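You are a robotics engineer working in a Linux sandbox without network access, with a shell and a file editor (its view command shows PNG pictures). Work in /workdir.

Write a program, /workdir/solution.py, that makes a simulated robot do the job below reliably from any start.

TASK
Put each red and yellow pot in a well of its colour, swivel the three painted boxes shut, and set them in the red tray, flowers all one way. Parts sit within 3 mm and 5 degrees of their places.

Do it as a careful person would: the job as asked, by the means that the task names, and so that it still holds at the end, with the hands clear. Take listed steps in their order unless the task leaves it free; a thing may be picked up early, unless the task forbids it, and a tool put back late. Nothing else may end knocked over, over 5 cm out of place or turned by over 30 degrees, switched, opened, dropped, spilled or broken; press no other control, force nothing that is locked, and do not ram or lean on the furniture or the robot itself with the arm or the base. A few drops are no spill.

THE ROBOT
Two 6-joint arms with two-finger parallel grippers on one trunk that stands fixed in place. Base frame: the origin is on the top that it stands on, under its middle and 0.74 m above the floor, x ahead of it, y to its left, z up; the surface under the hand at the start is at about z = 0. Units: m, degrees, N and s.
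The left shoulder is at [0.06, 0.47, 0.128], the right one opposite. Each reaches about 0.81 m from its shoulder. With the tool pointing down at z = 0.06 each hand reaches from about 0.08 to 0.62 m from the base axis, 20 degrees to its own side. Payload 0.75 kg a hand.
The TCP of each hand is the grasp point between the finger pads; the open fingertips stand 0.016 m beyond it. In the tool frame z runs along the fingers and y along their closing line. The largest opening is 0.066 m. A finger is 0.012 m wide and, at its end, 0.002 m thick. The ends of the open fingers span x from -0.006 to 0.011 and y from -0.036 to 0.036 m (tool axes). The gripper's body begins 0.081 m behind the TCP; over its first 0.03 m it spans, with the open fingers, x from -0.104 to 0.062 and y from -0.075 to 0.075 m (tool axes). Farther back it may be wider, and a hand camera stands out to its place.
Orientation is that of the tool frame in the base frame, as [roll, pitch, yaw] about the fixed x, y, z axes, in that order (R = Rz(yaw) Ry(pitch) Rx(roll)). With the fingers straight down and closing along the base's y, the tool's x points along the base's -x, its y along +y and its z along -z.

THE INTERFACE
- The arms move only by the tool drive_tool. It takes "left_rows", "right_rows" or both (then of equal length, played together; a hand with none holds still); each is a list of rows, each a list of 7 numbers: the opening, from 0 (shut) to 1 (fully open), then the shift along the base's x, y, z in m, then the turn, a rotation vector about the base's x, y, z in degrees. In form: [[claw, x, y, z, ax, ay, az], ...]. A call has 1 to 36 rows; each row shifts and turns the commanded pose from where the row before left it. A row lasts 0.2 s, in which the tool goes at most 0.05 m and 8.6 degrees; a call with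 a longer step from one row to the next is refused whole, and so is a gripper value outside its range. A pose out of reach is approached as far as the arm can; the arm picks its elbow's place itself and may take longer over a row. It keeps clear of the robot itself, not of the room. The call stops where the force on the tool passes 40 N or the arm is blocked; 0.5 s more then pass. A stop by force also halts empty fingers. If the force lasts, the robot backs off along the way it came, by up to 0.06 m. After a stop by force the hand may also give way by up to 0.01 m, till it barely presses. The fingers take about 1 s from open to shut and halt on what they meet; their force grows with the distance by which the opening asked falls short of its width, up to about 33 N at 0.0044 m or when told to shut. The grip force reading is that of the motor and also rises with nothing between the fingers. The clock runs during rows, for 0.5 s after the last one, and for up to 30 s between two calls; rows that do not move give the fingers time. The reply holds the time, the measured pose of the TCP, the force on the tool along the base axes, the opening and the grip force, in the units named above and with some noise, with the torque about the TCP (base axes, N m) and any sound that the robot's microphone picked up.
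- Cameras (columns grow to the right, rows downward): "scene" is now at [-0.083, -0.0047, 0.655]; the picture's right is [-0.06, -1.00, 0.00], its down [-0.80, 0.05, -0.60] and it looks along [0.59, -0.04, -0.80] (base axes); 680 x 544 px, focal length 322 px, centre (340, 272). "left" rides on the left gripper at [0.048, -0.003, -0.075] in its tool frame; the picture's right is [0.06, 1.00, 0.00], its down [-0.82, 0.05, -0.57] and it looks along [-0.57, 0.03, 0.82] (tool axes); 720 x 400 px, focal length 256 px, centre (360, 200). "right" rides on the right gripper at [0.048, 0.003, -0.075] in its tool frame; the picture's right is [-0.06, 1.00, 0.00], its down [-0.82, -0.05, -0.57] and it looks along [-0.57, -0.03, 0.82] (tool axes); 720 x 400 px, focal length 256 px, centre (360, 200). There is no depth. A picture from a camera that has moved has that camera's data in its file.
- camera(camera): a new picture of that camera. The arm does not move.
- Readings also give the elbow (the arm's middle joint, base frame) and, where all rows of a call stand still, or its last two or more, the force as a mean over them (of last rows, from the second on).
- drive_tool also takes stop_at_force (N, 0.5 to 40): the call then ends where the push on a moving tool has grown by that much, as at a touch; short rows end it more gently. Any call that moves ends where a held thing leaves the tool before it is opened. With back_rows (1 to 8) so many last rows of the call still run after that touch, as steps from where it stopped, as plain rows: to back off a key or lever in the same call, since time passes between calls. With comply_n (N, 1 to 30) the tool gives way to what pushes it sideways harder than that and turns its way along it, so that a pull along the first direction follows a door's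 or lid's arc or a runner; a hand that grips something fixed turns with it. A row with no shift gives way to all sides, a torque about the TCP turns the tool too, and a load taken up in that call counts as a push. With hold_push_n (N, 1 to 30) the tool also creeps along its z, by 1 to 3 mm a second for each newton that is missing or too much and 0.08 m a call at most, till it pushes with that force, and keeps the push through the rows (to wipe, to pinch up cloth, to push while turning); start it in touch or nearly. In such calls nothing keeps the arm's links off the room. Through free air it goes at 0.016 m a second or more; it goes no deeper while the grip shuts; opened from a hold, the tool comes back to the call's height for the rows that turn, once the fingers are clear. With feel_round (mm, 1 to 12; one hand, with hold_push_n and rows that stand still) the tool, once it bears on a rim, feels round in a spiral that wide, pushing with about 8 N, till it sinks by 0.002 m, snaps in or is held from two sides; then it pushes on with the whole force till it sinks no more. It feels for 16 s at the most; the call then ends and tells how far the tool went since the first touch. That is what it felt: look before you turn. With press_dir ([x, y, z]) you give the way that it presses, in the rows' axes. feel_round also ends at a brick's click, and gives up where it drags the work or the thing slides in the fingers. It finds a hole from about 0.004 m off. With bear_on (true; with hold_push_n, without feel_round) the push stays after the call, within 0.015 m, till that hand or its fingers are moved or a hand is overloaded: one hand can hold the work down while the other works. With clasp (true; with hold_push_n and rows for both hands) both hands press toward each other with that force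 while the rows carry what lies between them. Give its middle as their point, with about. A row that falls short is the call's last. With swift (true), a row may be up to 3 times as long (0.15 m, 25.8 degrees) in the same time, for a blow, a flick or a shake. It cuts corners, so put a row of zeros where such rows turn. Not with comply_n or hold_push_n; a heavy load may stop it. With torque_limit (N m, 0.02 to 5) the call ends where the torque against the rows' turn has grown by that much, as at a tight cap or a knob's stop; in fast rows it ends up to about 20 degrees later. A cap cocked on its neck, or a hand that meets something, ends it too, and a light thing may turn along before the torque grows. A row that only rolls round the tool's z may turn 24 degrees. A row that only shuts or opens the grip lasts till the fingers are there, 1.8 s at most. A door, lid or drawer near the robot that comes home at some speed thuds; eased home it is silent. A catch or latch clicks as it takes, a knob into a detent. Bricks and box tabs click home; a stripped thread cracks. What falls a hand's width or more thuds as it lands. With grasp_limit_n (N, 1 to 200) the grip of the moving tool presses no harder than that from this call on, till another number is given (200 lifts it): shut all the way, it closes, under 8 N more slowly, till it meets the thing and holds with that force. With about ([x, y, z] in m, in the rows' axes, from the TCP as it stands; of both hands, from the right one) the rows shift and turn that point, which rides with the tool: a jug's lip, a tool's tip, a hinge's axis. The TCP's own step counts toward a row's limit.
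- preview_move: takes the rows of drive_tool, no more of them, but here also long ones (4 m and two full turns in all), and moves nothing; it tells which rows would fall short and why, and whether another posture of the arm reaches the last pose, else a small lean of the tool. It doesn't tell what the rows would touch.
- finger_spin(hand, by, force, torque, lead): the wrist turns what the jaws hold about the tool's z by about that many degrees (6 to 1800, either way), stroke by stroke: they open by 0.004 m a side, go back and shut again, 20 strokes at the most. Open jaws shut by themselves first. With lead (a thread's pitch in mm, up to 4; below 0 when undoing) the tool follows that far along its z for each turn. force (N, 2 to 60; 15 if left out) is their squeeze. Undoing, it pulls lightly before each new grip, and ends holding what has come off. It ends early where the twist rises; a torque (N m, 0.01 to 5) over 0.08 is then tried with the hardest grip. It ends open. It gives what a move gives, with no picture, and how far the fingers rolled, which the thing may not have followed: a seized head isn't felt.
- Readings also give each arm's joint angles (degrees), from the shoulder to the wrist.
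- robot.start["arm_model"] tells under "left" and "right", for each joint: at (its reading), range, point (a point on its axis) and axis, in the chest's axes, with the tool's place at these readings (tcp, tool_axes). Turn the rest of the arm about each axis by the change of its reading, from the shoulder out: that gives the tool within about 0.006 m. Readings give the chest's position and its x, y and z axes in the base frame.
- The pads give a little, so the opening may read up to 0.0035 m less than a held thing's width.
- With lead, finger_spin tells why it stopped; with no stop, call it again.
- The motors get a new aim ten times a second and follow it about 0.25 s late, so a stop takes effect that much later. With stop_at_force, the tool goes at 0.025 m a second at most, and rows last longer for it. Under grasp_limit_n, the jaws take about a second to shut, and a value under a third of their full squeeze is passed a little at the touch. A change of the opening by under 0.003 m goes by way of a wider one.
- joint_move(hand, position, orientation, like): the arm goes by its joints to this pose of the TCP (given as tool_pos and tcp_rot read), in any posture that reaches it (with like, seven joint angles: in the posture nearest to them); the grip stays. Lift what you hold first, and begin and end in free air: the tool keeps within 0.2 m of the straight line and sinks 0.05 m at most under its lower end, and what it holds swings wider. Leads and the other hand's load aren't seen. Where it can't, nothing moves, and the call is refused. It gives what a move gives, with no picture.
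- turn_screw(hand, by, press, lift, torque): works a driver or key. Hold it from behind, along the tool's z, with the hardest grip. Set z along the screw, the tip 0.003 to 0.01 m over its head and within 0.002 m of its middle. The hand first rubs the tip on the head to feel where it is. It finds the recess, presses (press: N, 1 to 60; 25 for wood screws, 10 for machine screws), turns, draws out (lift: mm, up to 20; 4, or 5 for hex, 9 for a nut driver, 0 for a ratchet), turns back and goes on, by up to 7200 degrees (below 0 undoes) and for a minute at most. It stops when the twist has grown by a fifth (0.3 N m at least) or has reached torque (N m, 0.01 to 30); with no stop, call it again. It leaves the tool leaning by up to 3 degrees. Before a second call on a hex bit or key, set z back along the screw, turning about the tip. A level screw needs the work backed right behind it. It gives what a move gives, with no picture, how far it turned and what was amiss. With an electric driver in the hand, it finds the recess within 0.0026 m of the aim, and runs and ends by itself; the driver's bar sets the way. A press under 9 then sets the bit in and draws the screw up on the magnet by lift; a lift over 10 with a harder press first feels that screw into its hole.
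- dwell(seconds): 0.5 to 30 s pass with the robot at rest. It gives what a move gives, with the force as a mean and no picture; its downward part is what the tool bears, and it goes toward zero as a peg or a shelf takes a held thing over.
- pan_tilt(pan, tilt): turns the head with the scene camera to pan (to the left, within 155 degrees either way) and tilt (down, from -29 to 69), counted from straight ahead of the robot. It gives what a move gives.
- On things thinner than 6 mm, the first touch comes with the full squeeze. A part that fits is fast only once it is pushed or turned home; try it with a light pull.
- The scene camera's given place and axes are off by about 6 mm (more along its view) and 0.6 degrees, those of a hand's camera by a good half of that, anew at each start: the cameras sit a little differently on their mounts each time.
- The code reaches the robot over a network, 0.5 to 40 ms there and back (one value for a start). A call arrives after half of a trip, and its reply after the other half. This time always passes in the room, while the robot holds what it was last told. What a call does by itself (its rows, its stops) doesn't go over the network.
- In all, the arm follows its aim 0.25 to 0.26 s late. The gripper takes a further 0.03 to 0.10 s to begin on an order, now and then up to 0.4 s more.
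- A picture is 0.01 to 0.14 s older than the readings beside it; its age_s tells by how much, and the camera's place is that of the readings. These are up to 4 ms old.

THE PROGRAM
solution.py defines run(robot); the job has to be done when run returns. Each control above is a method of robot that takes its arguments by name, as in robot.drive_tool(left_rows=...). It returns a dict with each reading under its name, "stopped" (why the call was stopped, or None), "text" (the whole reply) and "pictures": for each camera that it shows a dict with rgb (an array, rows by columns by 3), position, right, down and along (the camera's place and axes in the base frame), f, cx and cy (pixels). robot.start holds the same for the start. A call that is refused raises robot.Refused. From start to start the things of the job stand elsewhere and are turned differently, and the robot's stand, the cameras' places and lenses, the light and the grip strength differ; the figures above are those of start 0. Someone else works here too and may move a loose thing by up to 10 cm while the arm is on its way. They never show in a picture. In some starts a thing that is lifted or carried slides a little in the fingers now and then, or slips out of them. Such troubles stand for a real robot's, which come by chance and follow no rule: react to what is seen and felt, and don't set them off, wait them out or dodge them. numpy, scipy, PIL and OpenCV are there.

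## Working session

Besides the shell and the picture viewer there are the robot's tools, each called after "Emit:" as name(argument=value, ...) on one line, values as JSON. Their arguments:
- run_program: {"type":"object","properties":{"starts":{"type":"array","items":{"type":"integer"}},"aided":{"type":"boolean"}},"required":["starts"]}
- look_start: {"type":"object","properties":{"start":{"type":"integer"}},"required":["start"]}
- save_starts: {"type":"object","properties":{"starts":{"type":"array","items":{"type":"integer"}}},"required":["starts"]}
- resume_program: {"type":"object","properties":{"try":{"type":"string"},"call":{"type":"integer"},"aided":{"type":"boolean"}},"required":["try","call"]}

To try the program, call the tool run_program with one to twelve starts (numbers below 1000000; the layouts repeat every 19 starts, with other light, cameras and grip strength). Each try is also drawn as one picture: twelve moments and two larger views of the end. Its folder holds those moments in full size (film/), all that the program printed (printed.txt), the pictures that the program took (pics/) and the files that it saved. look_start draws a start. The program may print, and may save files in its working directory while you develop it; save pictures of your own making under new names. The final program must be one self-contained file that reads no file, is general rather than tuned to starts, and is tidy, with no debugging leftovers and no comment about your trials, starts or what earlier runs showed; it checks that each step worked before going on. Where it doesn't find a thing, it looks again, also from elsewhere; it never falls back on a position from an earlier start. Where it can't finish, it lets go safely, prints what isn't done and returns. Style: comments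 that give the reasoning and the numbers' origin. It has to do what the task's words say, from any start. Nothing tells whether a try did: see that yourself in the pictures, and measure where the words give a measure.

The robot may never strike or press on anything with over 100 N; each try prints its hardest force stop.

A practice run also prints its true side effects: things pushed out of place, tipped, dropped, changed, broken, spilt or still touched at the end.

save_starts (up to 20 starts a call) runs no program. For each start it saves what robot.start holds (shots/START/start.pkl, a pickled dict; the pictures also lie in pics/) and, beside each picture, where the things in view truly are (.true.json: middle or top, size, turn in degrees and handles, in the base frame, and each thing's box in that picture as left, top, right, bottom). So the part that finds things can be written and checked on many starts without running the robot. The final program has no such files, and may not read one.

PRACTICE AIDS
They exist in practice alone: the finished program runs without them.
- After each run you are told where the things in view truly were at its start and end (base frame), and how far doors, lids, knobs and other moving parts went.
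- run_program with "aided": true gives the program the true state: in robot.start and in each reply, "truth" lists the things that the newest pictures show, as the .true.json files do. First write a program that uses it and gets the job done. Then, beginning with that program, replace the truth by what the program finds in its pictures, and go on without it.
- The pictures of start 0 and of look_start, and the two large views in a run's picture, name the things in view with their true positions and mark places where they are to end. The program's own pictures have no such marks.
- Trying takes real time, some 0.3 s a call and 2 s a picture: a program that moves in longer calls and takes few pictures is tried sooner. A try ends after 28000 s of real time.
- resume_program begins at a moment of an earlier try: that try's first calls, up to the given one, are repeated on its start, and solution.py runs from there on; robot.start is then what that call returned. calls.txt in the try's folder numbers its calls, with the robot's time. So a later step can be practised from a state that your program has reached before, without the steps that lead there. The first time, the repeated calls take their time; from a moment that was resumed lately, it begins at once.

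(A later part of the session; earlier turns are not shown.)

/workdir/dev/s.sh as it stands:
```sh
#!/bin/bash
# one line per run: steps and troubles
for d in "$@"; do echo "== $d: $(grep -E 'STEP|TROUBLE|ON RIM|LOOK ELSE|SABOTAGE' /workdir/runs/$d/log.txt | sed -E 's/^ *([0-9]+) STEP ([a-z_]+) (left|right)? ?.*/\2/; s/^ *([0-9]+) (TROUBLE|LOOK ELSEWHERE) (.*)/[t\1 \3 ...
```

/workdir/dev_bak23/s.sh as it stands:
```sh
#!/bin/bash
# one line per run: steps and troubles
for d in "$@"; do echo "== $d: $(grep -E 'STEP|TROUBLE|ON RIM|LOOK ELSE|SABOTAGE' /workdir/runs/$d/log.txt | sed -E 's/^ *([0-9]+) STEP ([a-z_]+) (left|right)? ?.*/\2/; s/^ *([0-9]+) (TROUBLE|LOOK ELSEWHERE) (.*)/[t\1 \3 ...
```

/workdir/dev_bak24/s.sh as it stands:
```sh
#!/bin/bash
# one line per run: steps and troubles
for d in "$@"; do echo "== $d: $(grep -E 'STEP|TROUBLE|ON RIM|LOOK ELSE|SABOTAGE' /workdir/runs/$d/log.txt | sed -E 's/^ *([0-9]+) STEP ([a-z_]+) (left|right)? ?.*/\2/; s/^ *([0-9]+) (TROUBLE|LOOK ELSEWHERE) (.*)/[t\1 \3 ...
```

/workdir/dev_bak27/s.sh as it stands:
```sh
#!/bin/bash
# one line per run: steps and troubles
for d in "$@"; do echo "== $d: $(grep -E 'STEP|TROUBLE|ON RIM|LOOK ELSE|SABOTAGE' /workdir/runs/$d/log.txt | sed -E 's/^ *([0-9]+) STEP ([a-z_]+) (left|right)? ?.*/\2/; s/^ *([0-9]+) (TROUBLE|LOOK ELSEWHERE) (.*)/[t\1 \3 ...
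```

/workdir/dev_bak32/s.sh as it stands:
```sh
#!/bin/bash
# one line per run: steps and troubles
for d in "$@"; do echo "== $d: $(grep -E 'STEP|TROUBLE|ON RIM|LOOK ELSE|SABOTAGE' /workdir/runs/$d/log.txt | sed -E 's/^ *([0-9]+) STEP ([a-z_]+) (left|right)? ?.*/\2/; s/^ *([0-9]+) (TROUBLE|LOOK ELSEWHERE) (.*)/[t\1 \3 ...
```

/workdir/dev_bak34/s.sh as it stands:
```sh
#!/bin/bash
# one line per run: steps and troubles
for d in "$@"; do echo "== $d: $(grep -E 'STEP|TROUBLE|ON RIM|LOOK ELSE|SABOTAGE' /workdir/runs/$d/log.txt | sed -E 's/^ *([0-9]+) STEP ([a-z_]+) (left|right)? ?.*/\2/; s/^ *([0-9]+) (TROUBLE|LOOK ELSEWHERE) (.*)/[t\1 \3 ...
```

Emit:
run_program(starts=[4020,4021,4022,4023,4024,4025,4026,4027])

```text
start 4020: the program ran to its end; ended at 656 s after 349 calls; force stops 0; side effects: none; picture: runs/038_start4020/film.png
truly, at the start (base frame, m): red gift tray middle [0.361, 0.064, 0.008], turned 148.0 degrees; painted pine box middle [0.172, 0.227, 0.013], turned -76.0 degrees; yellow pot middle [0.225, -0.359, 0.009], turned 55.0 degrees; red pot middle [0.107, 0.028, 0.009], turned 24.0 degrees; painted pine box middle [0.461, 0.342, 0.013], turned 136.0 degrees; yellow pot middle [0.142, 0.084, 0.009], turned 0.0 degrees; red pot middle [0.253, -0.213, 0.009], turned -49.0 degrees; painted pine box middle [0.435, -0.278, 0.013], turned 82.0 degrees; yellow pot middle [0.356, -0.099, 0.009], turned 158.0 degrees; red pot middle [0.449, -0.149, 0.009], turned 1.0 degrees; painted swivel lid middle [0.419, -0.365, 0.03], turned to 130.0 degrees (shut 0.0, open 135.0); brass top nut middle [0.298, -0.43, 0.023], turned -90.0 degrees; painted swivel lid middle [0.523, 0.279, 0.03], turned to 130.0 degrees (shut 0.0, open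 135.0); gift set leaflet middle [0.619, -0.007, 0.133], turned -89.0 degrees; painted swivel lid middle [0.153, 0.313, 0.03], turned to 130.0 degrees (shut 0.0, open 135.0); green bead middle [0.293, -0.505, 0.028], turned -90.0 degrees
truly, at the end (base frame, m): red gift tray middle [0.363, 0.063, 0.008], turned 149.0 degrees; painted pine box middle [0.304, 0.098, 0.017], turned 58.0 degrees; painted pine box middle [0.363, 0.064, 0.017], turned 59.0 degrees; painted pine box middle [0.422, 0.028, 0.017], turned 59.0 degrees; green bead middle [0.293, -0.505, 0.028], turned -90.0 degrees; brass top nut middle [0.298, -0.43, 0.023], turned -90.0 degrees; red bead middle [0.293, -0.585, 0.02], turned -90.0 degrees; short lamp arm middle [0.388, -0.515, 0.012], turned -88.0 degrees; long lamp arm middle [0.463, -0.525, 0.012], turned -88.0 degrees; marble lamp base middle [0.338, -0.75, 0.084], turned -90.0 degrees; painted swivel lid middle [0.304, 0.098, 0.034], turned to 0.0 degrees (shut 0.0, open 135.0)
truly, parts that move: painted swivel lid turns from 0 (shut) to 135 (open) degrees: 130 at the start, 130 to 130 on the way, 130 at the end; painted swivel lid turns from 0 (shut) to 135 (open) degrees: 130 at the start, 130 to 130 on the way, 130 at the end; painted swivel lid turns from 0 (shut) to 135 (open) degrees: 130 at the start, 130 to 130 on the way, 130 at the end; painted swivel lid turns from 0 (shut) to 135 (open) degrees: 130 at the start, -0 to 130 on the way, 0 at the end; painted swivel lid turns from 0 (shut) to 135 (open) degrees: -0 at the start, -0 to -0 on the way, -0 at the end; painted swivel lid turns from 0 (shut) to 135 (open) degrees: -0 at the start, -0 to -0 on the way, -0 at the end; painted swivel lid turns from 0 (shut) to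 135 (open) degrees: 130 at the start, 130 to 130 on the way, 130 at the end; painted swivel lid turns from 0 (shut) to 135 (open) degrees: 130 at the start, 130 to 130 on the way, 130 at the end
Setback: the yellow pot is not where it was
Setback: the box slipped out of the left hand
Setback: the box slipped out of the left hand
Setback: the box slipped out of the right hand
Setback: a lid has come ajar
Done.

start 4021: the program ran to its end; ended at 600 s after 214 calls; force stops 0; side effects: none; picture: runs/038_start4021/film.png
truly, at the start (base frame, m): red gift tray middle [0.329, 0.022, 0.008], turned -85.0 degrees; painted pine box middle [0.153, 0.19, 0.013], turned 11.0 degrees; yellow pot middle [0.454, -0.135, 0.009], turned 40.0 degrees; red pot middle [0.159, 0.1, 0.009], turned 129.0 degrees; painted pine box middle [0.378, 0.265, 0.013], turned 139.0 degrees; yellow pot middle [0.451, -0.043, 0.009], turned 152.0 degrees; red pot middle [0.189, -0.125, 0.009], turned -168.0 degrees; painted pine box middle [0.618, -0.229, 0.013], turned 139.0 degrees; yellow pot middle [0.446, -0.292, 0.009], turned 18.0 degrees; red pot middle [0.169, -0.338, 0.009], turned -34.0 degrees; brass top nut middle [0.298, -0.38, 0.023], turned -90.0 degrees; green bead middle [0.293, -0.455, 0.028], turned -90.0 degrees; painted swivel lid middle [0.443, 0.206, 0.03], turned to 130.0 degrees (shut 0.0, open 135.0); painted swivel lid middle [0.066, 0.176, 0.03], turned to 130.0 degrees (shut 0.0, open 135.0); short lamp arm middle [0.388, -0.465, 0.012], turned -88.0 degrees; long lamp arm middle [0.463, -0.475, 0.012], turned -88.0 degrees
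truly, at the end (base frame, m): red gift tray middle [0.329, 0.022, 0.008], turned -85.0 degrees; painted pine box middle [0.161, 0.179, 0.013], turned -4.0 degrees; yellow pot middle [0.637, -0.239, 0.011], turned -13.0 degrees; painted pine box middle [0.381, 0.274, 0.013], turned 117.0 degrees; painted pine box middle [0.623, -0.222, 0.013], turned 131.0 degrees; green bead middle [0.293, -0.455, 0.028], turned -90.0 degrees; red bead middle [0.293, -0.535, 0.02], turned -90.0 degrees; brass top nut middle [0.298, -0.38, 0.023], turned -90.0 degrees; short lamp arm middle [0.388, -0.465, 0.012], turned -88.0 degrees; long lamp arm middle [0.463, -0.475, 0.012], turned -88.0 degrees; painted swivel lid middle [0.381, 0.274, 0.03], turned to -0.0 degrees (shut 0.0, open 135.0); marble lamp base middle [0.338, -0.7, 0.084], turned -90.0 degrees; painted swivel lid middle [0.161, 0.179, 0.03], turned to -0.0 degrees (shut 0.0, open 135.0)
truly, parts that move: painted swivel lid turns from 0 (shut) to 135 (open) degrees: 130 at the start, 130 to 130 on the way, 130 at the end; painted swivel lid turns from 0 (shut) to 135 (open) degrees: 130 at the start, 130 to 130 on the way, 130 at the end; painted swivel lid turns from 0 (shut) to 135 (open) degrees: 130 at the start, -0 to 130.2 on the way, -0 at the end; painted swivel lid turns from 0 (shut) to 135 (open) degrees: 130 at the start, 130 to 130 on the way, 130 at the end; painted swivel lid turns from 0 (shut) to 135 (open) degrees: 129.8 at the start, 129.8 to 129.8 on the way, 129.8 at the end; painted swivel lid turns from 0 (shut) to 135 (open) degrees: 130 at the start, 130 to 130 on the way, 130 at the end; painted swivel lid turns from 0 (shut) to 135 (open) degrees: 129.9 at the start, 129.9 to 129.9 on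 the way, 129.9 at the end; painted swivel lid turns from 0 (shut) to 135 (open) degrees: 130.2 at the start, 130.2 to 130.2 on the way, 130.2 at the end
Setback: the box is not where it was
Setback: the lid has no room to turn
Not done: 1 lid(s) not shut; 3 box(es) not in the tray

start 4022: the program ran to its end; ended at 643 s after 355 calls; force stops 0; side effects: none; picture: runs/038_start4022/film.png
truly, at the start (base frame, m): red gift tray middle [0.367, 0.008, 0.008], turned -134.0 degrees; painted pine box middle [0.351, 0.274, 0.013], turned -165.0 degrees; yellow pot middle [0.199, -0.073, 0.009], turned 82.0 degrees; red pot middle [0.198, 0.033, 0.009], turned -113.0 degrees; painted pine box middle [0.172, 0.246, 0.013], turned -52.0 degrees; yellow pot middle [0.242, -0.243, 0.009], turned 36.0 degrees; red pot middle [0.217, -0.172, 0.009], turned 27.0 degrees; painted pine box middle [0.432, -0.226, 0.013], turned 56.0 degrees; yellow pot middle [0.317, -0.317, 0.009], turned 0.0 degrees; red pot middle [0.097, -0.258, 0.009], turned -59.0 degrees; short lamp arm middle [0.388, -0.515, 0.012], turned -88.0 degrees; green bead middle [0.293, -0.505, 0.028], turned -90.0 degrees; long lamp arm middle [0.463, -0.525, 0.012], turned -88.0 degrees; brass top nut middle [0.298, -0.43, 0.023], turned -90.0 degrees; red bead middle [0.293, -0.585, 0.02], turned -90.0 degrees; painted swivel lid middle [0.38, -0.297, 0.03], turned to 130.0 degrees (shut 0.0, open 135.0)
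truly, at the end (base frame, m): red gift tray middle [0.368, 0.006, 0.008], turned -134.0 degrees; painted pine box middle [0.416, 0.055, 0.017], turned -44.0 degrees; painted pine box middle [0.369, 0.006, 0.017], turned -44.0 degrees; painted pine box middle [0.321, -0.041, 0.017], turned -44.0 degrees; green bead middle [0.293, -0.505, 0.028], turned -90.0 degrees; brass top nut middle [0.298, -0.43, 0.023], turned -90.0 degrees; red bead middle [0.293, -0.585, 0.02], turned -90.0 degrees; short lamp arm middle [0.388, -0.515, 0.012], turned -88.0 degrees; long lamp arm middle [0.463, -0.525, 0.012], turned -88.0 degrees; marble lamp base middle [0.338, -0.75, 0.084], turned -90.0 degrees
truly, parts that move: painted swivel lid turns from 0 (shut) to 135 (open) degrees: 130 at the start, -0 to 130 on the way, -0 at the end; painted swivel lid turns from 0 (shut) to 135 (open) degrees: 130 at the start, 130 to 130 on the way, 130 at the end; painted swivel lid turns from 0 (shut) to 135 (open) degrees: 130 at the start, 130 to 130 on the way, 130 at the end; painted swivel lid turns from 0 (shut) to 135 (open) degrees: 130 at the start, 130 to 130 on the way, 130 at the end; painted swivel lid turns from 0 (shut) to 135 (open) degrees: 130 at the start, 130 to 130 on the way, 130 at the end; painted swivel lid turns from 0 (shut) to 135 (open) degrees: 130 at the start, 130 to 130 on the way, 130 at the end; painted swivel lid turns from 0 (shut) to 135 (open) degrees: 130 at the start, 130 to 130 on the way, 130 at the end; painted swivel lid turns from 0 (shut) to 135 (open) degrees: 130 at the start, 130 to 130 on the way, 130 at the end
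Setback: list index out of range
Setback: a box is not seen to lie shut and flat in its pocket
Done.

start 4023: the program ran to its end; ended at 893 s after 417 calls; force stops 4, the hardest at 45 N; side effects: set yellow is still touched; set box is still touched; set box lid is still touched; picture: runs/038_start4023/film.png
truly, at the start (base frame, m): red gift tray middle [0.354, 0.074, 0.008], turned -177.0 degrees; painted pine box middle [0.313, 0.4, 0.013], turned -145.0 degrees; yellow pot middle [0.349, -0.242, 0.009], turned -94.0 degrees; red pot middle [0.473, -0.196, 0.009], turned -129.0 degrees; painted pine box middle [0.289, 0.284, 0.013], turned 161.0 degrees; yellow pot middle [0.185, 0.181, 0.009], turned 143.0 degrees; red pot middle [0.15, -0.03, 0.009], turned -31.0 degrees; painted pine box middle [0.175, -0.139, 0.013], turned 71.0 degrees; yellow pot middle [0.176, 0.064, 0.009], turned 42.0 degrees; red pot middle [0.184, -0.272, 0.009], turned -57.0 degrees; painted swivel lid middle [0.371, 0.253, 0.03], turned to 130.0 degrees (shut 0.0, open 135.0); painted swivel lid middle [0.143, -0.222, 0.03], turned to 130.0 degrees (shut 0.0, open 135.0); painted swivel lid middle [0.387, 0.448, 0.03], turned to 130.0 degrees (shut 0.0, open 135.0); brass top nut middle [0.298, -0.38, 0.023], turned -90.0 degrees; gift set leaflet middle [0.628, 0.071, 0.133], turned -90.0 degrees; green bead middle [0.293, -0.455, 0.028], turned -90.0 degrees
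truly, at the end (base frame, m): red gift tray middle [0.353, 0.077, 0.008], turned -176.0 degrees; painted pine box middle [0.422, 0.08, 0.017], turned 94.0 degrees; red pot middle [0.224, 0.519, 0.238], turned -43.0 degrees; painted pine box middle [0.354, 0.076, 0.017], turned 93.0 degrees; painted pine box middle [0.245, 0.508, 0.243], turned 149.0 degrees; painted swivel lid middle [0.246, 0.486, 0.26], turned to 27.6 degrees (shut 0.0, open 135.0); green bead middle [0.293, -0.455, 0.028], turned -90.0 degrees; red bead middle [0.293, -0.535, 0.02], turned -90.0 degrees; brass top nut middle [0.298, -0.38, 0.023], turned -90.0 degrees; short lamp arm middle [0.388, -0.465, 0.012], turned -88.0 degrees; long lamp arm middle [0.463, -0.475, 0.012], turned -88.0 degrees; marble lamp base middle [0.337, -0.704, 0.084], turned -89.0 degrees
truly, parts that move: painted swivel lid turns from 0 (shut) to 135 (open) degrees: 130 at the start, 130 to 130 on the way, 130 at the end; painted swivel lid turns from 0 (shut) to 135 (open) degrees: 130 at the start, 130 to 130 on the way, 130 at the end; painted swivel lid turns from 0 (shut) to 135 (open) degrees: 130 at the start, 130 to 130 on the way, 130 at the end; painted swivel lid turns from 0 (shut) to 135 (open) degrees: 130 at the start, -0 to 130 on the way, 27.6 at the end; painted swivel lid turns from 0 (shut) to 135 (open) degrees: 130 at the start, 130 to 130 on the way, 130 at the end; painted swivel lid turns from 0 (shut) to 135 (open) degrees: 130 at the start, 130 to 130 on the way, 130 at the end; painted swivel lid turns from 0 (shut) to 135 (open) degrees: -0 at the start, -0 to -0 on the way, -0 at the end; painted swivel lid turns from 0 (shut) to 135 (open) degrees: -0 at the start, -0 to -0 on the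 way, -0 at the end
Setback: a box is not seen to lie shut and flat in its pocket
Setback: the left hand has no proper hold of the box
Setback: the box slipped out of the left hand
Setback: a lid has come ajar
Setback: the right arm was stopped: stopped in row 5 (right hand): the force on the tool passed its limit at 40 N (the readings are from after the stop); the commanded pose is now the measured one
Setback: the right arm was stopped: stopped in row 5 (right hand): the force on the tool passed its limit at 44 N (the readings are from after the stop); the commanded pose is now the measured one
Setback: the right arm was stopped: stopped in row 5 (right hand): the force on the tool passed its limit at 43 N (the readings are from after the stop); the commanded pose is now the measured one
Setback: the box is not where it was
Setback: the box is not where it was
Setback: the box is not where it was
Setback: the box is not where it was
Setback: the right arm was stopped: stopped in row 4 (right hand): the force on the tool passed its limit at 45 N (the readings are from after the stop); the commanded pose is now the measured one
Not done: 1 lid(s) not shut; 1 box(es) not in the tray

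start 4024: the program ran to its end; ended at 1025 s after 506 calls; force stops 0; side effects: none; picture: runs/038_start4024/film.png
truly, at the start (base frame, m): red gift tray middle [0.329, 0.08, 0.008], turned 176.0 degrees; painted pine box middle [0.102, 0.276, 0.013], turned -18.0 degrees; yellow pot middle [0.08, 0.161, 0.009], turned -154.0 degrees; red pot middle [0.322, 0.199, 0.009], turned 99.0 degrees; painted pine box middle [0.259, 0.318, 0.013], turned -109.0 degrees; yellow pot middle [0.29, -0.086, 0.009], turned 101.0 degrees; red pot middle [0.204, -0.09, 0.009], turned -54.0 degrees; painted pine box middle [0.332, -0.177, 0.013], turned 98.0 degrees; yellow pot middle [0.244, -0.186, 0.009], turned -124.0 degrees; red pot middle [0.072, -0.063, 0.009], turned -149.0 degrees; long lamp arm middle [0.413, -0.425, 0.012], turned -88.0 degrees; short lamp arm middle [0.338, -0.415, 0.012], turned -88.0 degrees; red bead middle [0.243, -0.485, 0.02], turned -90.0 degrees; green bead middle [0.243, -0.405, 0.028], turned -90.0 degrees; gift set leaflet middle [0.559, 0.187, 0.133], turned -91.0 degrees; painted swivel lid middle [0.29, 0.401, 0.03], turned to 130.0 degrees (shut 0.0, open 135.0)
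truly, at the end (base frame, m): red gift tray middle [0.332, 0.08, 0.008], turned 176.0 degrees; painted pine box middle [0.4, 0.074, 0.017], turned 86.0 degrees; painted pine box middle [0.264, 0.085, 0.017], turned 86.0 degrees; painted pine box middle [0.331, 0.08, 0.017], turned 86.0 degrees; green bead middle [0.243, -0.405, 0.028], turned -90.0 degrees; red bead middle [0.243, -0.485, 0.02], turned -90.0 degrees; short lamp arm middle [0.338, -0.415, 0.012], turned -88.0 degrees; brass top nut middle [0.248, -0.33, 0.023], turned -90.0 degrees; long lamp arm middle [0.413, -0.425, 0.012], turned -88.0 degrees; marble lamp base middle [0.288, -0.65, 0.084], turned -90.0 degrees; lamp tree leaflet middle [0.585, -0.65, 0.133], turned -90.0 degrees; gift set leaflet middle [0.559, 0.187, 0.133], turned -91.0 degrees
truly, parts that move: painted swivel lid turns from 0 (shut) to 135 (open) degrees: 130 at the start, -0 to 130 on the way, 0.2 at the end; painted swivel lid turns from 0 (shut) to 135 (open) degrees: 130 at the start, 130 to 130 on the way, 130 at the end; painted swivel lid turns from 0 (shut) to 135 (open) degrees: 130 at the start, 129.9 to 130 on the way, 129.9 at the end; painted swivel lid turns from 0 (shut) to 135 (open) degrees: 130 at the start, 130 to 130 on the way, 130 at the end; painted swivel lid turns from 0 (shut) to 135 (open) degrees: 130 at the start, 130 to 130 on the way, 130 at the end; painted swivel lid turns from 0 (shut) to 135 (open) degrees: 130 at the start, 130 to 130 on the way, 130 at the end; painted swivel lid turns from 0 (shut) to 135 (open) degrees: 130 at the start, 130 to 130 on the way, 130 at the end; painted swivel lid turns from 0 (shut) to 135 (open) degrees: 130 at the start, 130 to 130 on the way, 130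 at the end
Setback: list index out of range
Setback: the box slipped out of the left hand
Setback: the box is not where it was
Setback: the box is not where it was
Setback: the box slipped out of the right hand
Setback: the box is not where it was
Setback: the tray is not where it was
while setting down: the box slipped out of the left hand
Setback: a box is not seen to lie shut and flat in its pocket
Setback: the tray is not where it was
Setback: the box has been turned
Setback: the tray is not where it was
Setback: the box is not where it was
Done.

start 4025: the program ran to its end; ended at 611 s after 337 calls; force stops 0; side effects: none; picture: runs/038_start4025/film.png
truly, at the start (base frame, m): red gift tray middle [0.346, 0.064, 0.008], turned -91.0 degrees; painted pine box middle [0.258, 0.306, 0.013], turned -13.0 degrees; yellow pot middle [0.468, -0.11, 0.009], turned 109.0 degrees; red pot middle [0.24, 0.031, 0.009], turned -93.0 degrees; painted pine box middle [0.434, 0.29, 0.013], turned -161.0 degrees; yellow pot middle [0.14, 0.085, 0.009], turned -47.0 degrees; red pot middle [0.265, -0.286, 0.009], turned 155.0 degrees; painted pine box middle [0.374, -0.155, 0.013], turned 116.0 degrees; yellow pot middle [0.215, -0.032, 0.009], turned 15.0 degrees; red pot middle [0.277, -0.104, 0.009], turned -169.0 degrees; painted swivel lid middle [0.411, -0.236, 0.03], turned to 130.0 degrees (shut 0.0, open 135.0); painted swivel lid middle [0.172, 0.329, 0.03], turned to 130.0 degrees (shut 0.0, open 135.0); painted swivel lid middle [0.518, 0.317, 0.03], turned to 130.0 degrees (shut 0.0, open 135.0); gift set leaflet middle [0.622, 0.026, 0.133], turned -87.0 degrees; brass top nut middle [0.298, -0.43, 0.023], turned -90.0 degrees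; green bead middle [0.293, -0.505, 0.028], turned -90.0 degrees
truly, at the end (base frame, m): red gift tray middle [0.345, 0.065, 0.008], turned -91.0 degrees; painted pine box middle [0.344, -0.004, 0.017], turned -2.0 degrees; painted pine box middle [0.346, 0.131, 0.023], turned -2.0 degrees; painted pine box middle [0.345, 0.064, 0.017], turned -1.0 degrees; green bead middle [0.293, -0.505, 0.028], turned -90.0 degrees; brass top nut middle [0.298, -0.43, 0.023], turned -90.0 degrees; red bead middle [0.293, -0.585, 0.02], turned -90.0 degrees; short lamp arm middle [0.388, -0.515, 0.012], turned -88.0 degrees; long lamp arm middle [0.463, -0.525, 0.012], turned -88.0 degrees; marble lamp base middle [0.338, -0.75, 0.084], turned -90.0 degrees; painted swivel lid middle [0.346, 0.135, 0.039], turned to 0.0 degrees (shut 0.0, open 135.0)
truly, parts that move: painted swivel lid turns from 0 (shut) to 135 (open) degrees: 130 at the start, 130 to 130 on the way, 130 at the end; painted swivel lid turns from 0 (shut) to 135 (open) degrees: 130 at the start, 130 to 130 on the way, 130 at the end; painted swivel lid turns from 0 (shut) to 135 (open) degrees: 130 at the start, 130 to 130 on the way, 130 at the end; painted swivel lid turns from 0 (shut) to 135 (open) degrees: 130 at the start, 0 to 130 on the way, 0 at the end; painted swivel lid turns from 0 (shut) to 135 (open) degrees: 130 at the start, 130 to 130 on the way, 130 at the end; painted swivel lid turns from 0 (shut) to 135 (open) degrees: -0 at the start, -0 to -0 on the way, 0 at the end; painted swivel lid turns from 0 (shut) to 135 (open) degrees: 130 at the start, 130 to 130 on the way, 130 at the end; painted swivel lid turns from 0 (shut) to 135 (open) degrees: 130 at the start, 130 to 130 on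 the way, 130 at the end
Setback: list index out of range
Setback: the box slipped out of the left hand
Setback: the box slipped out of the left hand
Done.

start 4026: the program ran to its end; ended at 650 s after 341 calls; force stops 0; side effects: none; picture: runs/038_start4026/film.png
truly, at the start (base frame, m): red gift tray middle [0.39, 0.184, 0.008], turned -75.0 degrees; painted pine box middle [0.227, 0.449, 0.013], turned 127.0 degrees; yellow pot middle [0.214, 0.09, 0.009], turned -62.0 degrees; red pot middle [0.416, -0.07, 0.009], turned 60.0 degrees; painted pine box middle [0.453, 0.414, 0.013], turned 64.0 degrees; yellow pot middle [0.401, 0.026, 0.009], turned 176.0 degrees; red pot middle [0.088, -0.036, 0.009], turned 107.0 degrees; painted pine box middle [0.259, -0.039, 0.013], turned 103.0 degrees; yellow pot middle [0.374, -0.258, 0.009], turned 50.0 degrees; red pot middle [0.296, -0.19, 0.009], turned 161.0 degrees; painted swivel lid middle [0.276, -0.125, 0.03], turned to 130.0 degrees (shut 0.0, open 135.0); painted swivel lid middle [0.412, 0.335, 0.03], turned to 130.0 degrees (shut 0.0, open 135.0); painted swivel lid middle [0.278, 0.377, 0.03], turned to 130.0 degrees (shut 0.0, open 135.0); gift set leaflet middle [0.607, 0.032, 0.133], turned -94.0 degrees; brass top nut middle [0.298, -0.33, 0.023], turned -90.0 degrees; green bead middle [0.293, -0.405, 0.028], turned -90.0 degrees
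truly, at the end (base frame, m): red gift tray middle [0.39, 0.184, 0.008], turned -75.0 degrees; painted pine box middle [0.391, 0.183, 0.017], turned -165.0 degrees; painted pine box middle [0.374, 0.249, 0.017], turned -165.0 degrees; painted pine box middle [0.409, 0.118, 0.017], turned -165.0 degrees; red bead middle [0.293, -0.485, 0.02], turned -90.0 degrees; green bead middle [0.293, -0.405, 0.028], turned -90.0 degrees; brass top nut middle [0.298, -0.33, 0.023], turned -90.0 degrees; short lamp arm middle [0.388, -0.415, 0.012], turned -88.0 degrees; marble lamp base middle [0.338, -0.65, 0.084], turned -90.0 degrees; painted swivel lid middle [0.374, 0.249, 0.034], turned to 0.0 degrees (shut 0.0, open 135.0); long lamp arm middle [0.463, -0.425, 0.012], turned -88.0 degrees; painted swivel lid middle [0.391, 0.183, 0.034], turned to 0.0 degrees (shut 0.0, open 135.0); painted swivel lid middle [0.409, 0.118, 0.034], turned to 0.1 degrees (shut 0.0, open 135.0); lamp tree leaflet middle [0.635, -0.65, 0.133], turned -90.0 degrees
truly, parts that move: painted swivel lid turns from 0 (shut) to 135 (open) degrees: 130 at the start, 130 to 130 on the way, 130 at the end; painted swivel lid turns from 0 (shut) to 135 (open) degrees: 130 at the start, 130 to 130 on the way, 130 at the end; painted swivel lid turns from 0 (shut) to 135 (open) degrees: 130 at the start, 130 to 130 on the way, 130 at the end; painted swivel lid turns from 0 (shut) to 135 (open) degrees: 129.8 at the start, 129.8 to 129.8 on the way, 129.8 at the end; painted swivel lid turns from 0 (shut) to 135 (open) degrees: 129.8 at the start, 129.8 to 129.8 on the way, 129.8 at the end; painted swivel lid turns from 0 (shut) to 135 (open) degrees: 130 at the start, 130 to 130 on the way, 130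 at the end; painted swivel lid turns from 0 (shut) to 135 (open) degrees: 130 at the start, 130 to 130 on the way, 130 at the end; painted swivel lid turns from 0 (shut) to 135 (open) degrees: 130 at the start, 130 to 130 on the way, 130 at the end
Setback: the box slipped out of the left hand
Setback: the box slipped out of the left hand
Done.

start 4027: the program ran to its end; ended at 1010 s after 501 calls; force stops 0; side effects: none; picture: runs/038_start4027/film.png
truly, at the start (base frame, m): red gift tray middle [0.19, 0.031, 0.008], turned 61.0 degrees; painted pine box middle [0.181, 0.226, 0.013], turned -47.0 degrees; yellow pot middle [0.153, -0.253, 0.009], turned -133.0 degrees; red pot middle [0.275, -0.254, 0.009], turned -119.0 degrees; painted pine box middle [0.33, 0.325, 0.013], turned 93.0 degrees; yellow pot middle [0.227, -0.154, 0.009], turned -12.0 degrees; red pot middle [0.405, 0.052, 0.009], turned 92.0 degrees; painted pine box middle [0.358, -0.159, 0.013], turned 105.0 degrees; yellow pot middle [0.094, -0.211, 0.009], turned 167.0 degrees; red pot middle [0.354, -0.379, 0.009], turned -141.0 degrees; painted swivel lid middle [0.331, 0.236, 0.03], turned to 130.0 degrees (shut 0.0, open 135.0); painted swivel lid middle [0.378, -0.246, 0.03], turned to 130.0 degrees (shut 0.0, open 135.0); gift set leaflet middle [0.568, -0.08, 0.133], turned -87.0 degrees; painted swivel lid middle [0.122, 0.292, 0.03], turned to 130.0 degrees (shut 0.0, open 135.0); brass top nut middle [0.248, -0.43, 0.023], turned -90.0 degrees
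truly, at the end (base frame, m): red gift tray middle [0.19, 0.031, 0.008], turned 62.0 degrees; painted pine box middle [0.19, 0.031, 0.017], turned -28.0 degrees; painted pine box middle [0.223, 0.091, 0.017], turned -28.0 degrees; painted pine box middle [0.158, -0.027, 0.017], turned -28.0 degrees; green bead middle [0.243, -0.505, 0.028], turned -90.0 degrees; brass top nut middle [0.248, -0.43, 0.023], turned -90.0 degrees; short lamp arm middle [0.338, -0.515, 0.012], turned -88.0 degrees; red bead middle [0.243, -0.585, 0.02], turned -90.0 degrees; long lamp arm middle [0.413, -0.525, 0.012], turned -88.0 degrees; marble lamp base middle [0.288, -0.75, 0.084], turned -90.0 degrees
truly, parts that move: painted swivel lid turns from 0 (shut) to 135 (open) degrees: 130 at the start, 130 to 130 on the way, 130 at the end; painted swivel lid turns from 0 (shut) to 135 (open) degrees: 130 at the start, 130 to 130 on the way, 130 at the end; painted swivel lid turns from 0 (shut) to 135 (open) degrees: 130 at the start, 129.8 to 130 on the way, 129.8 at the end; painted swivel lid turns from 0 (shut) to 135 (open) degrees: 130 at the start, -0 to 130 on the way, 0 at the end; painted swivel lid turns from 0 (shut) to 135 (open) degrees: 130 at the start, 130 to 130 on the way, 130 at the end; painted swivel lid turns from 0 (shut) to 135 (open) degrees: -0 at the start, -0 to -0 on the way, -0 at the end; painted swivel lid turns from 0 (shut) to 135 (open) degrees: -0 at the start, -0 to -0 on the way, 0 at the end; painted swivel lid turns from 0 (shut) to 135 (open) degrees: 129.8 at the start, 129.8 to 129.8 on the way, 129.8 at the end
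Setback: the box is not where it was
Setback: the box slipped out of the left hand
Setback: the box slipped out of the right hand
Setback: the left hand has no proper hold of the box
Setback: the box is not where it was
Setback: the box is not where it was
Setback: a lid has come ajar
Setback: the box is not where it was
Setback: the box is not where it was
Setback: the box does not lie as expected
Setback: the toppled box is not where it was
Setback: the toppled box does not lie as expected
Setback: a lid has come ajar
Setback: the box is not where it was
Setback: the box is not where it was
Setback: the box is not where it was
Setback: the box is not where it was
Setback: the box is not where it was
Setback: the box is not where it was
Setback: the box is not where it was
Setback: the box is not where it was
Setback: the box is not where it was
Setback: the box is not where it was
Done.
```

```bash
cd /workdir/runs; ../dev/s.sh 038_start4021 038_start4022 038_start4023 038_start4024 038_start4025 038_start4027; grep -E 'STEP|TROUBLE|LOOK|SURVEY' 038_start4021/log.txt | cut -c1-260 | tail -42; grep -A12 "list index" 038_start4022/log.txt | head -30
```

```text
== 038_start4021: calibrate calibrate fill fill fill fill fill fill shut shut shut [t416 the box is not where it was ] shut [t437 the lid has no room to turn ] shut [t462 [(np.int64(1), 'lid(s) not shut'), (3, 'box(es) not in the tray' [t462 [(np.int64(1), 'lid(s) not shut'), (3, 'box(es) not in the tray' shut shut [t526 [(np.int64(1), 'lid(s) not shut'), (3, 'box(es) not in the tray' [t526 [(np.int64(1), 'lid(s) not shut'), (3, 'box(es) not in the tray' [t526 [(np.int64(1), 'lid(s) not shut'), (3, 'box(es) not in the tray' [t526 [(np.int64(1), 'lid(s) not shut'), (3, 'box(es) not in the tray' [t526 [(np.int64(1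), 'lid(s) not shut'), (3, 'box(es) not in the tray' [t526 [(np.int64(1), 'lid(s) not shut'), (3, 'box(es) not in the tray' 
== 038_start4022: calibrate calibrate fill fill [t76 list index out of range Traceback (most recent call last):] fill fill fill fill carry_aside fill shut shut carry_aside shut shut seat DROP422 look_over seat RIM481 DROP489 look_over seat DROP546 look_over [t565 a box is not seen to lie shut and flat in its pocket ] carry_aside seat look_over 
== 038_start4023: calibrate calibrate fill fill fill fill fill carry_aside fill shut shut shut seat look_over seat RIM423 DROP427 look_over seat DROP474 look_over [t492 a box is not seen to lie shut and flat in its pocket ] carry_aside [t514 the left hand has no proper hold of the box ] carry_aside DROP535 [t540 the box slipped out of the left hand ] seat [t554 a lid has come ajar ] carry_aside carry_aside [t619 the right arm was stopped: stopped in row 5 (right hand): the fo carry_aside [t649 the right arm was stopped: stopped in row 5 (right hand): the fo carry_aside [t678 the right arm was stopped: stopped in row 5 (right hand): the fo [t684 [(np.int64(1), 'lid(s) not shut'), (np.int64(1), 'box(es) not in [t684 [(np.int64(1), 'lid(s) not shut'), (np.int64(1), 'box(es) not in [t684 [(np.int64(1), 'lid(s) not shut'), (np.int64(1), 'box(es) not in calibrate [t734 the box is not where it was ] [t738 [(np.int64(1), 'lid(s) not shut'), (np.int64(1), 'box(es) not in calibrate [t761 the box is not where it was ] calibrate [t777 the box is not where it was ] calibrate carry_aside [t807 the box is not where it was ] calibrate [t813 [(np.int64(1), 'lid(s) not shut'), (np.int64(1), 'box(es) not in [t813 [(np.int64(1), 'lid(s) not shut'), (np.int64(1), 'box(es) not in [t813 [(np.int64(1), 'lid(s) not shut'), (np.int64(1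), 'box(es) not in carry_aside [t879 the right arm was stopped: stopped in row 4 (right hand): the fo [t884 [(np.int64(1), 'lid(s) not shut'), (np.int64(1), 'box(es) not in 
== 038_start4024: calibrate calibrate fill fill fill [t112 list index out of range Traceback (most recent call last):] fill fill fill fill shut shut carry_aside shut seat look_over seat DROP460 [t467 the box slipped out of the left hand ] look_over seat [t494 the box is not where it was ] seat [t506 the box is not where it was ] seat DROP523 [t532 the box slipped out of the right hand ] look_over seat [t568 the box is not where it was ] calibrate seat [t607 the tray is not where it was ] DROP607 look_over [t631 a box is not seen to lie shut and flat in its pocket ] seat [t671 the tray is not where it was ] seat [t699 the box has been turned ] calibrate seat RIM766 look_over seat look_over seat [t884 the tray is not where it was ] look_over seat [t929 the box is not where it was ] seat RIM967 RIM980 RIM995 look_over 
== 038_start4025: calibrate calibrate fill fill fill fill [t144 list index out of range Traceback (most recent call last):] fill fill fill shut carry_aside shut carry_aside shut seat DROP390 [t399 the box slipped out of the left hand ] seat DROP414 [t425 the box slipped out of the left hand ] seat DROP452 look_over seat look_over carry_aside seat look_over 
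== 038_start4027: calibrate calibrate fill fill fill fill fill carry_aside fill shut [t279 the box is not where it was ] shut shut carry_aside shut seat DROP400 look_over seat DROP440 [t448 the box slipped out of the left hand ] look_over seat DROP474 [t481 the box slipped out of the right hand ] look_over seat RIM529 look_over seat [t586 the left hand has no proper hold of the box ] seat [t600 the box is not where it was ] carry_aside [t615 the box is not where it was ] carry_aside [t629 a lid has come ajar ] calibrate shut carry_aside [t674 the box is not where it was ] carry_aside [t688 the box is not where it was ] carry_aside [t702 the box does not lie as expected ] carry_aside [t715 the toppled box is not where it was ] calibrate [t730 the toppled box does not lie as expected ] calibrate carry_aside [t751 a lid has come ajar ] shut [t761 the box is not where it was ] shut [t770 the box is not where it was ] calibrate shut [t802 the box is not where it was ] shut [t810 the box is not where it was ] shut [t819 the box is not where it was ] shut [t828 the box is not where it was ] calibrate shut [t862 the box is not where it was ] shut [t869 the box is not where it was ] shut [t878 the box is not where it was ] shut [t886 the box is not where it was ] calibrate shut carry_aside seat look_over 
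  114 STEP fill left red pot (167,93)->(365,272) merit 1.99 grip x0 z8 yaw 285 lean 0 open 48
  159 SURVEY #21 cpu 71 b(159,181,15,l123|0.98 0.64) b(384,256,140,l131R|0.97 0.65) b(622,-234,140,l128R|0.74 0.49) r(196,-130|1.00 0.86) y(461,-140|0.96 0.89) y(457,-49|0.94 0.89) y(451,-296|0.91 0.92) t(334,16,5|0.00 0.00)
  159 STEP fill right yellow pot (461,-140)->(640,-249) merit 1.99 grip x0 z8 yaw 45 lean 24 open 48
  201 SURVEY #28 cpu 85 b(384,256,140,l130R|0.98 0.62) b(159,181,15,l122|0.97 0.63) b(613,-222,140,l13RY|0.92 0.58) r(196,-130|1.00 0.85) y(457,-49|0.96 0.92) y(451,-296|0.91 0.91) t(334,16,5|0.00 0.00)
  201 STEP fill left red pot (196,-130)->(181,187) merit 1.65 grip x0 z8 yaw 285 lean 24 open 48
  248 SURVEY #35 cpu 90 b(161,181,14,l126R|0.97 0.65) b(384,256,140,l130R|0.95 0.66) b(614,-223,141,l13RY|0.91 0.60) y(457,-49|0.96 0.89) y(451,-296|0.91 0.92) t(334,16,5|0.00 0.00)
  248 STEP fill right yellow pot (451,-296)->(139,176) merit 1.38 grip x0 z8 yaw 0 lean 34 open 48
  295 SURVEY #42 cpu 105 b(160,181,16,l127RY|0.98 0.68) b(384,256,140,l130R|0.95 0.65) b(614,-224,141,l13RY|0.91 0.64) y(457,-49|0.96 0.92) t(334,16,5|0.00 0.00)
  295 STEP fill left yellow pot (457,-49)->(402,241) merit 0.38 grip x0 z8 yaw 270 lean 34 open 41
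  350 SURVEY #49 cpu 115 b(160,181,16,l127RY|0.98 0.69) b(383,256,140,l128RY|0.97 0.63) b(614,-224,140,l13RY|0.92 0.67) t(334,16,5|0.00 0.00)
  350 STEP shut [160.1 181.2] left -0.45 0.0
  376 SURVEY #53 cpu 120 b(383,256,140,l128RY|0.97 0.62) b(169,170,-5,l0RYS|1.00 0.88) b(614,-223,140,l13RY|0.92 0.62) t(334,16,5|0.00 0.00)
  376 STEP shut [383.2 256. ] left -2.94 0.0
  408 SURVEY #57 cpu 124 b(388,265,115,l0RYS|1.00 0.87) b(169,170,-5,l0RYS|1.00 0.86) b(615,-225,142,l12RY|0.92 0.59) t(334,16,5|0.00 0.00)
  408 STEP shut [ 615.  -224.8] right 0.42 0.26
  416 TROUBLE the box is not where it was 
  420 SURVEY #60 cpu 126 b(169,170,-5,l0RYS|1.00 0.87) b(388,265,115,l0RYS|1.00 0.87) b(611,-229,141,l-1RY|0.91 0.64) t(334,16,5|0.00 0.00)
  420 STEP shut [ 611.3 -229.2] right 1.2 0.26
  437 TROUBLE the lid has no room to turn 
  444 SURVEY #64 cpu 142 b(393,268,117,l12RY|0.97 0.82) b(169,170,-5,l0RYS|1.00 0.87) b(625,-226,131,l130RY|0.80 0.48) t(334,16,5|0.00 0.00)
  444 STEP shut [392.6 267.7] left -0.55 0.0
  462 SURVEY #66 cpu 155 b(389,266,115,l0RYS|0.99 0.88) b(169,170,-5,l0RYS|1.00 0.87) b(625,-226,132,l130RY|0.80 0.47) t(334,16,5|0.00 0.00)
  462 LOOK ELSEWHERE [(np.int64(1), 'lid(s) not shut'), (3, 'box(es) not in the tray')]
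  462 SURVEY #67 cpu 166 b(387,267,116,l0RYS|1.00 0.90) b(169,171,-7,l0RYS|1.00 0.79) b(623,-223,132,l129RY|0.81 0.51) t(334,18,5|0.00 0.00)
  462 LOOK ELSEWHERE [(np.int64(1), 'lid(s) not shut'), (3, 'box(es) not in the tray')]
  462 SURVEY #68 cpu 180 b(387,262,112,l12RY|0.98 0.85) b(166,168,-5,l0RYS|1.00 0.78) b(622,-228,132,l131RY|0.80 0.51) t(332,14,5|0.00 0.00)
  462 STEP shut [387.  262.3] left -0.57 0.0
  507 SURVEY #70 cpu 193 b(387,262,112,l12RY|0.98 0.78) b(166,168,-5,l0RYS|1.00 0.75) b(622,-228,131,l131RY|0.80 0.47) t(332,14,5|0.00 0.00)
  507 STEP shut [387.2 262.4] left -0.57 0.0
  526 SURVEY #72 cpu 206 b(384,262,116,l0RYS|1.00 0.90) b(166,168,-5,l0RYS|1.00 0.78) b(622,-228,131,l131RY|0.80 0.48) t(332,14,5|0.00 0.00)
  526 LOOK ELSEWHERE [(np.int64(1), 'lid(s) not shut'), (3, 'box(es) not in the tray')]
  526 SURVEY #73 cpu 218 b(391,266,115,l0RYS|1.00 0.91) b(171,170,-6,l0RYS|1.00 0.89) b(627,-226,131,l130RY|0.78 0.47) t(337,16,5|0.00 0.00)
  526 LOOK ELSEWHERE [(np.int64(1), 'lid(s) not shut'), (3, 'box(es) not in the tray')]
  526 SURVEY #74 cpu 228 b(388,265,115,l0RYS|0.99 0.88) b(169,170,-5,l0RYS|1.00 0.86) b(625,-226,131,l131RY|0.77 0.47) t(335,16,5|0.00 0.00)
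  526 LOOK ELSEWHERE [(np.int64(1), 'lid(s) not shut'), (3, 'box(es) not in the tray')]
  526 SURVEY #75 cpu 238 b(169,171,-6,l0RYS|1.00 0.89) b(387,267,115,l0RYS|1.00 0.89) b(623,-223,132,l130RY|0.79 0.50) t(334,18,5|0.00 0.00)
  526 LOOK ELSEWHERE [(np.int64(1), 'lid(s) not shut'), (3, 'box(es) not in the tray')]
  526 SURVEY #76 cpu 249 b(386,263,113,l0RYS|0.99 0.89) b(166,167,-5,l0RYS|1.00 0.78) b(622,-229,131,l132RY|0.78 0.54) t(332,14,5|0.00 0.00)
  526 LOOK ELSEWHERE [(np.int64(1), 'lid(s) not shut'), (3, 'box(es) not in the tray')]
  526 SURVEY #77 cpu 260 b(390,266,115,l0RYS|1.00 0.91) b(171,170,-6,l0RYS|1.00 0.87) b(627,-226,131,l130RY|0.77 0.50) t(337,16,5|0.00 0.00)
  526 LOOK ELSEWHERE [(np.int64(1), 'lid(s) not shut'), (3, 'box(es) not in the tray')]
  526 SURVEY #78 cpu 269 b(389,266,114,l0RYS|0.99 0.87) b(169,169,-6,l0RYS|1.00 0.85) b(626,-226,132,l128RY|0.78 0.43) t(334,16,5|0.00 0.00)
   76 TROUBLE list index out of range Traceback (most recent call last):
  File "solution.py", line 2552, in work
    step[0](*step[1:])
    ~~~~~~~^^^^^^^^^^^
  File "solution.py", line 2086, in fill
    self.take(move)
    ~~~~~~~~~^^^^^^
  File "solution.py", line 1947, in take
    seen = self.first_sight(arm, known)
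  File "solution.py", line 1927, in first_sight
    seen = self.choose(arm, view, known, guesses + [known] + self.table.guises(guesses[0]))
                                                                               ~~~~~~~^^^
IndexError: list index out of range

   76 travel right [ 259.9 -470.1  250. ] yaw -0 room 0.016 z [ 64.3 102.1 142.1 182.1 220.7 250. ]
   79   drive 10 [ 2.1  0.6 -0.2] [-0.4 -0.3  0.2  0.2  0.3 -0.2] sag [-0.1  0.4 -0.3  0.  -0.5 -0.2]
   79 SURVEY #16 cpu 18 b(176,236,-52,l128|0.95 0.69) b(432,-236,56,l128R|0.94 0.60) b(354,261,-165,l129|0.94 0.54) r(201,25|1.00 0.87) r(218,-181|1.00 0.86) y(201,-81|1.00 1.00) y(306,-238|1.00 0.99) y(318,-327|0.91 0.95) t(368,-3,-44|0.00 0.00)
   79 STEP fill right yellow pot (306,-238)->(420,-255) merit 2.41 grip x0 z8 yaw 45 lean 0 open 48
   79 travel right [ 306.1 -237.8   65. ] yaw 45 room 0.016 z [249.8 220.7 182.2 142.2 102.2  65. ]
   84   drive 10 [ 2.7 -3.   1. ] [ 0.7  0.   0.2 -0.1 -0.3  0.6] sag [-0.4  0.2 -0.2  0.2 -0.3 -0.4]
   84   fit #17 yellow pot share 0.99 n 69 [ 305.1 -237.4    0.     0.    -0.4    0.     0.1    0.4    0.4    0. ]
   84 offset [-0.9  0.4  0.4] -0.0
   86   drive 4 [-0.1  1.1  0.5] [-0.1 -0.   0.2 -0.  -0.1 -0.5] sag [ 0.2  0.2 -0.   0.1 -0.5  0.1]
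   86   fit #18 yellow pot share 0.99 n 69 [ 305.3 -237.5    0.     0.    -0.1    0.1    0.2    0.2    0.1    0. ]
   88   drive 2 [ 0.4 -0.2  0.8] [-0.   0.1  0.1  0.3 -0.2 -0.1] sag [ 0.2  0.2  0.   0.1 -0.6 -0.1]
```

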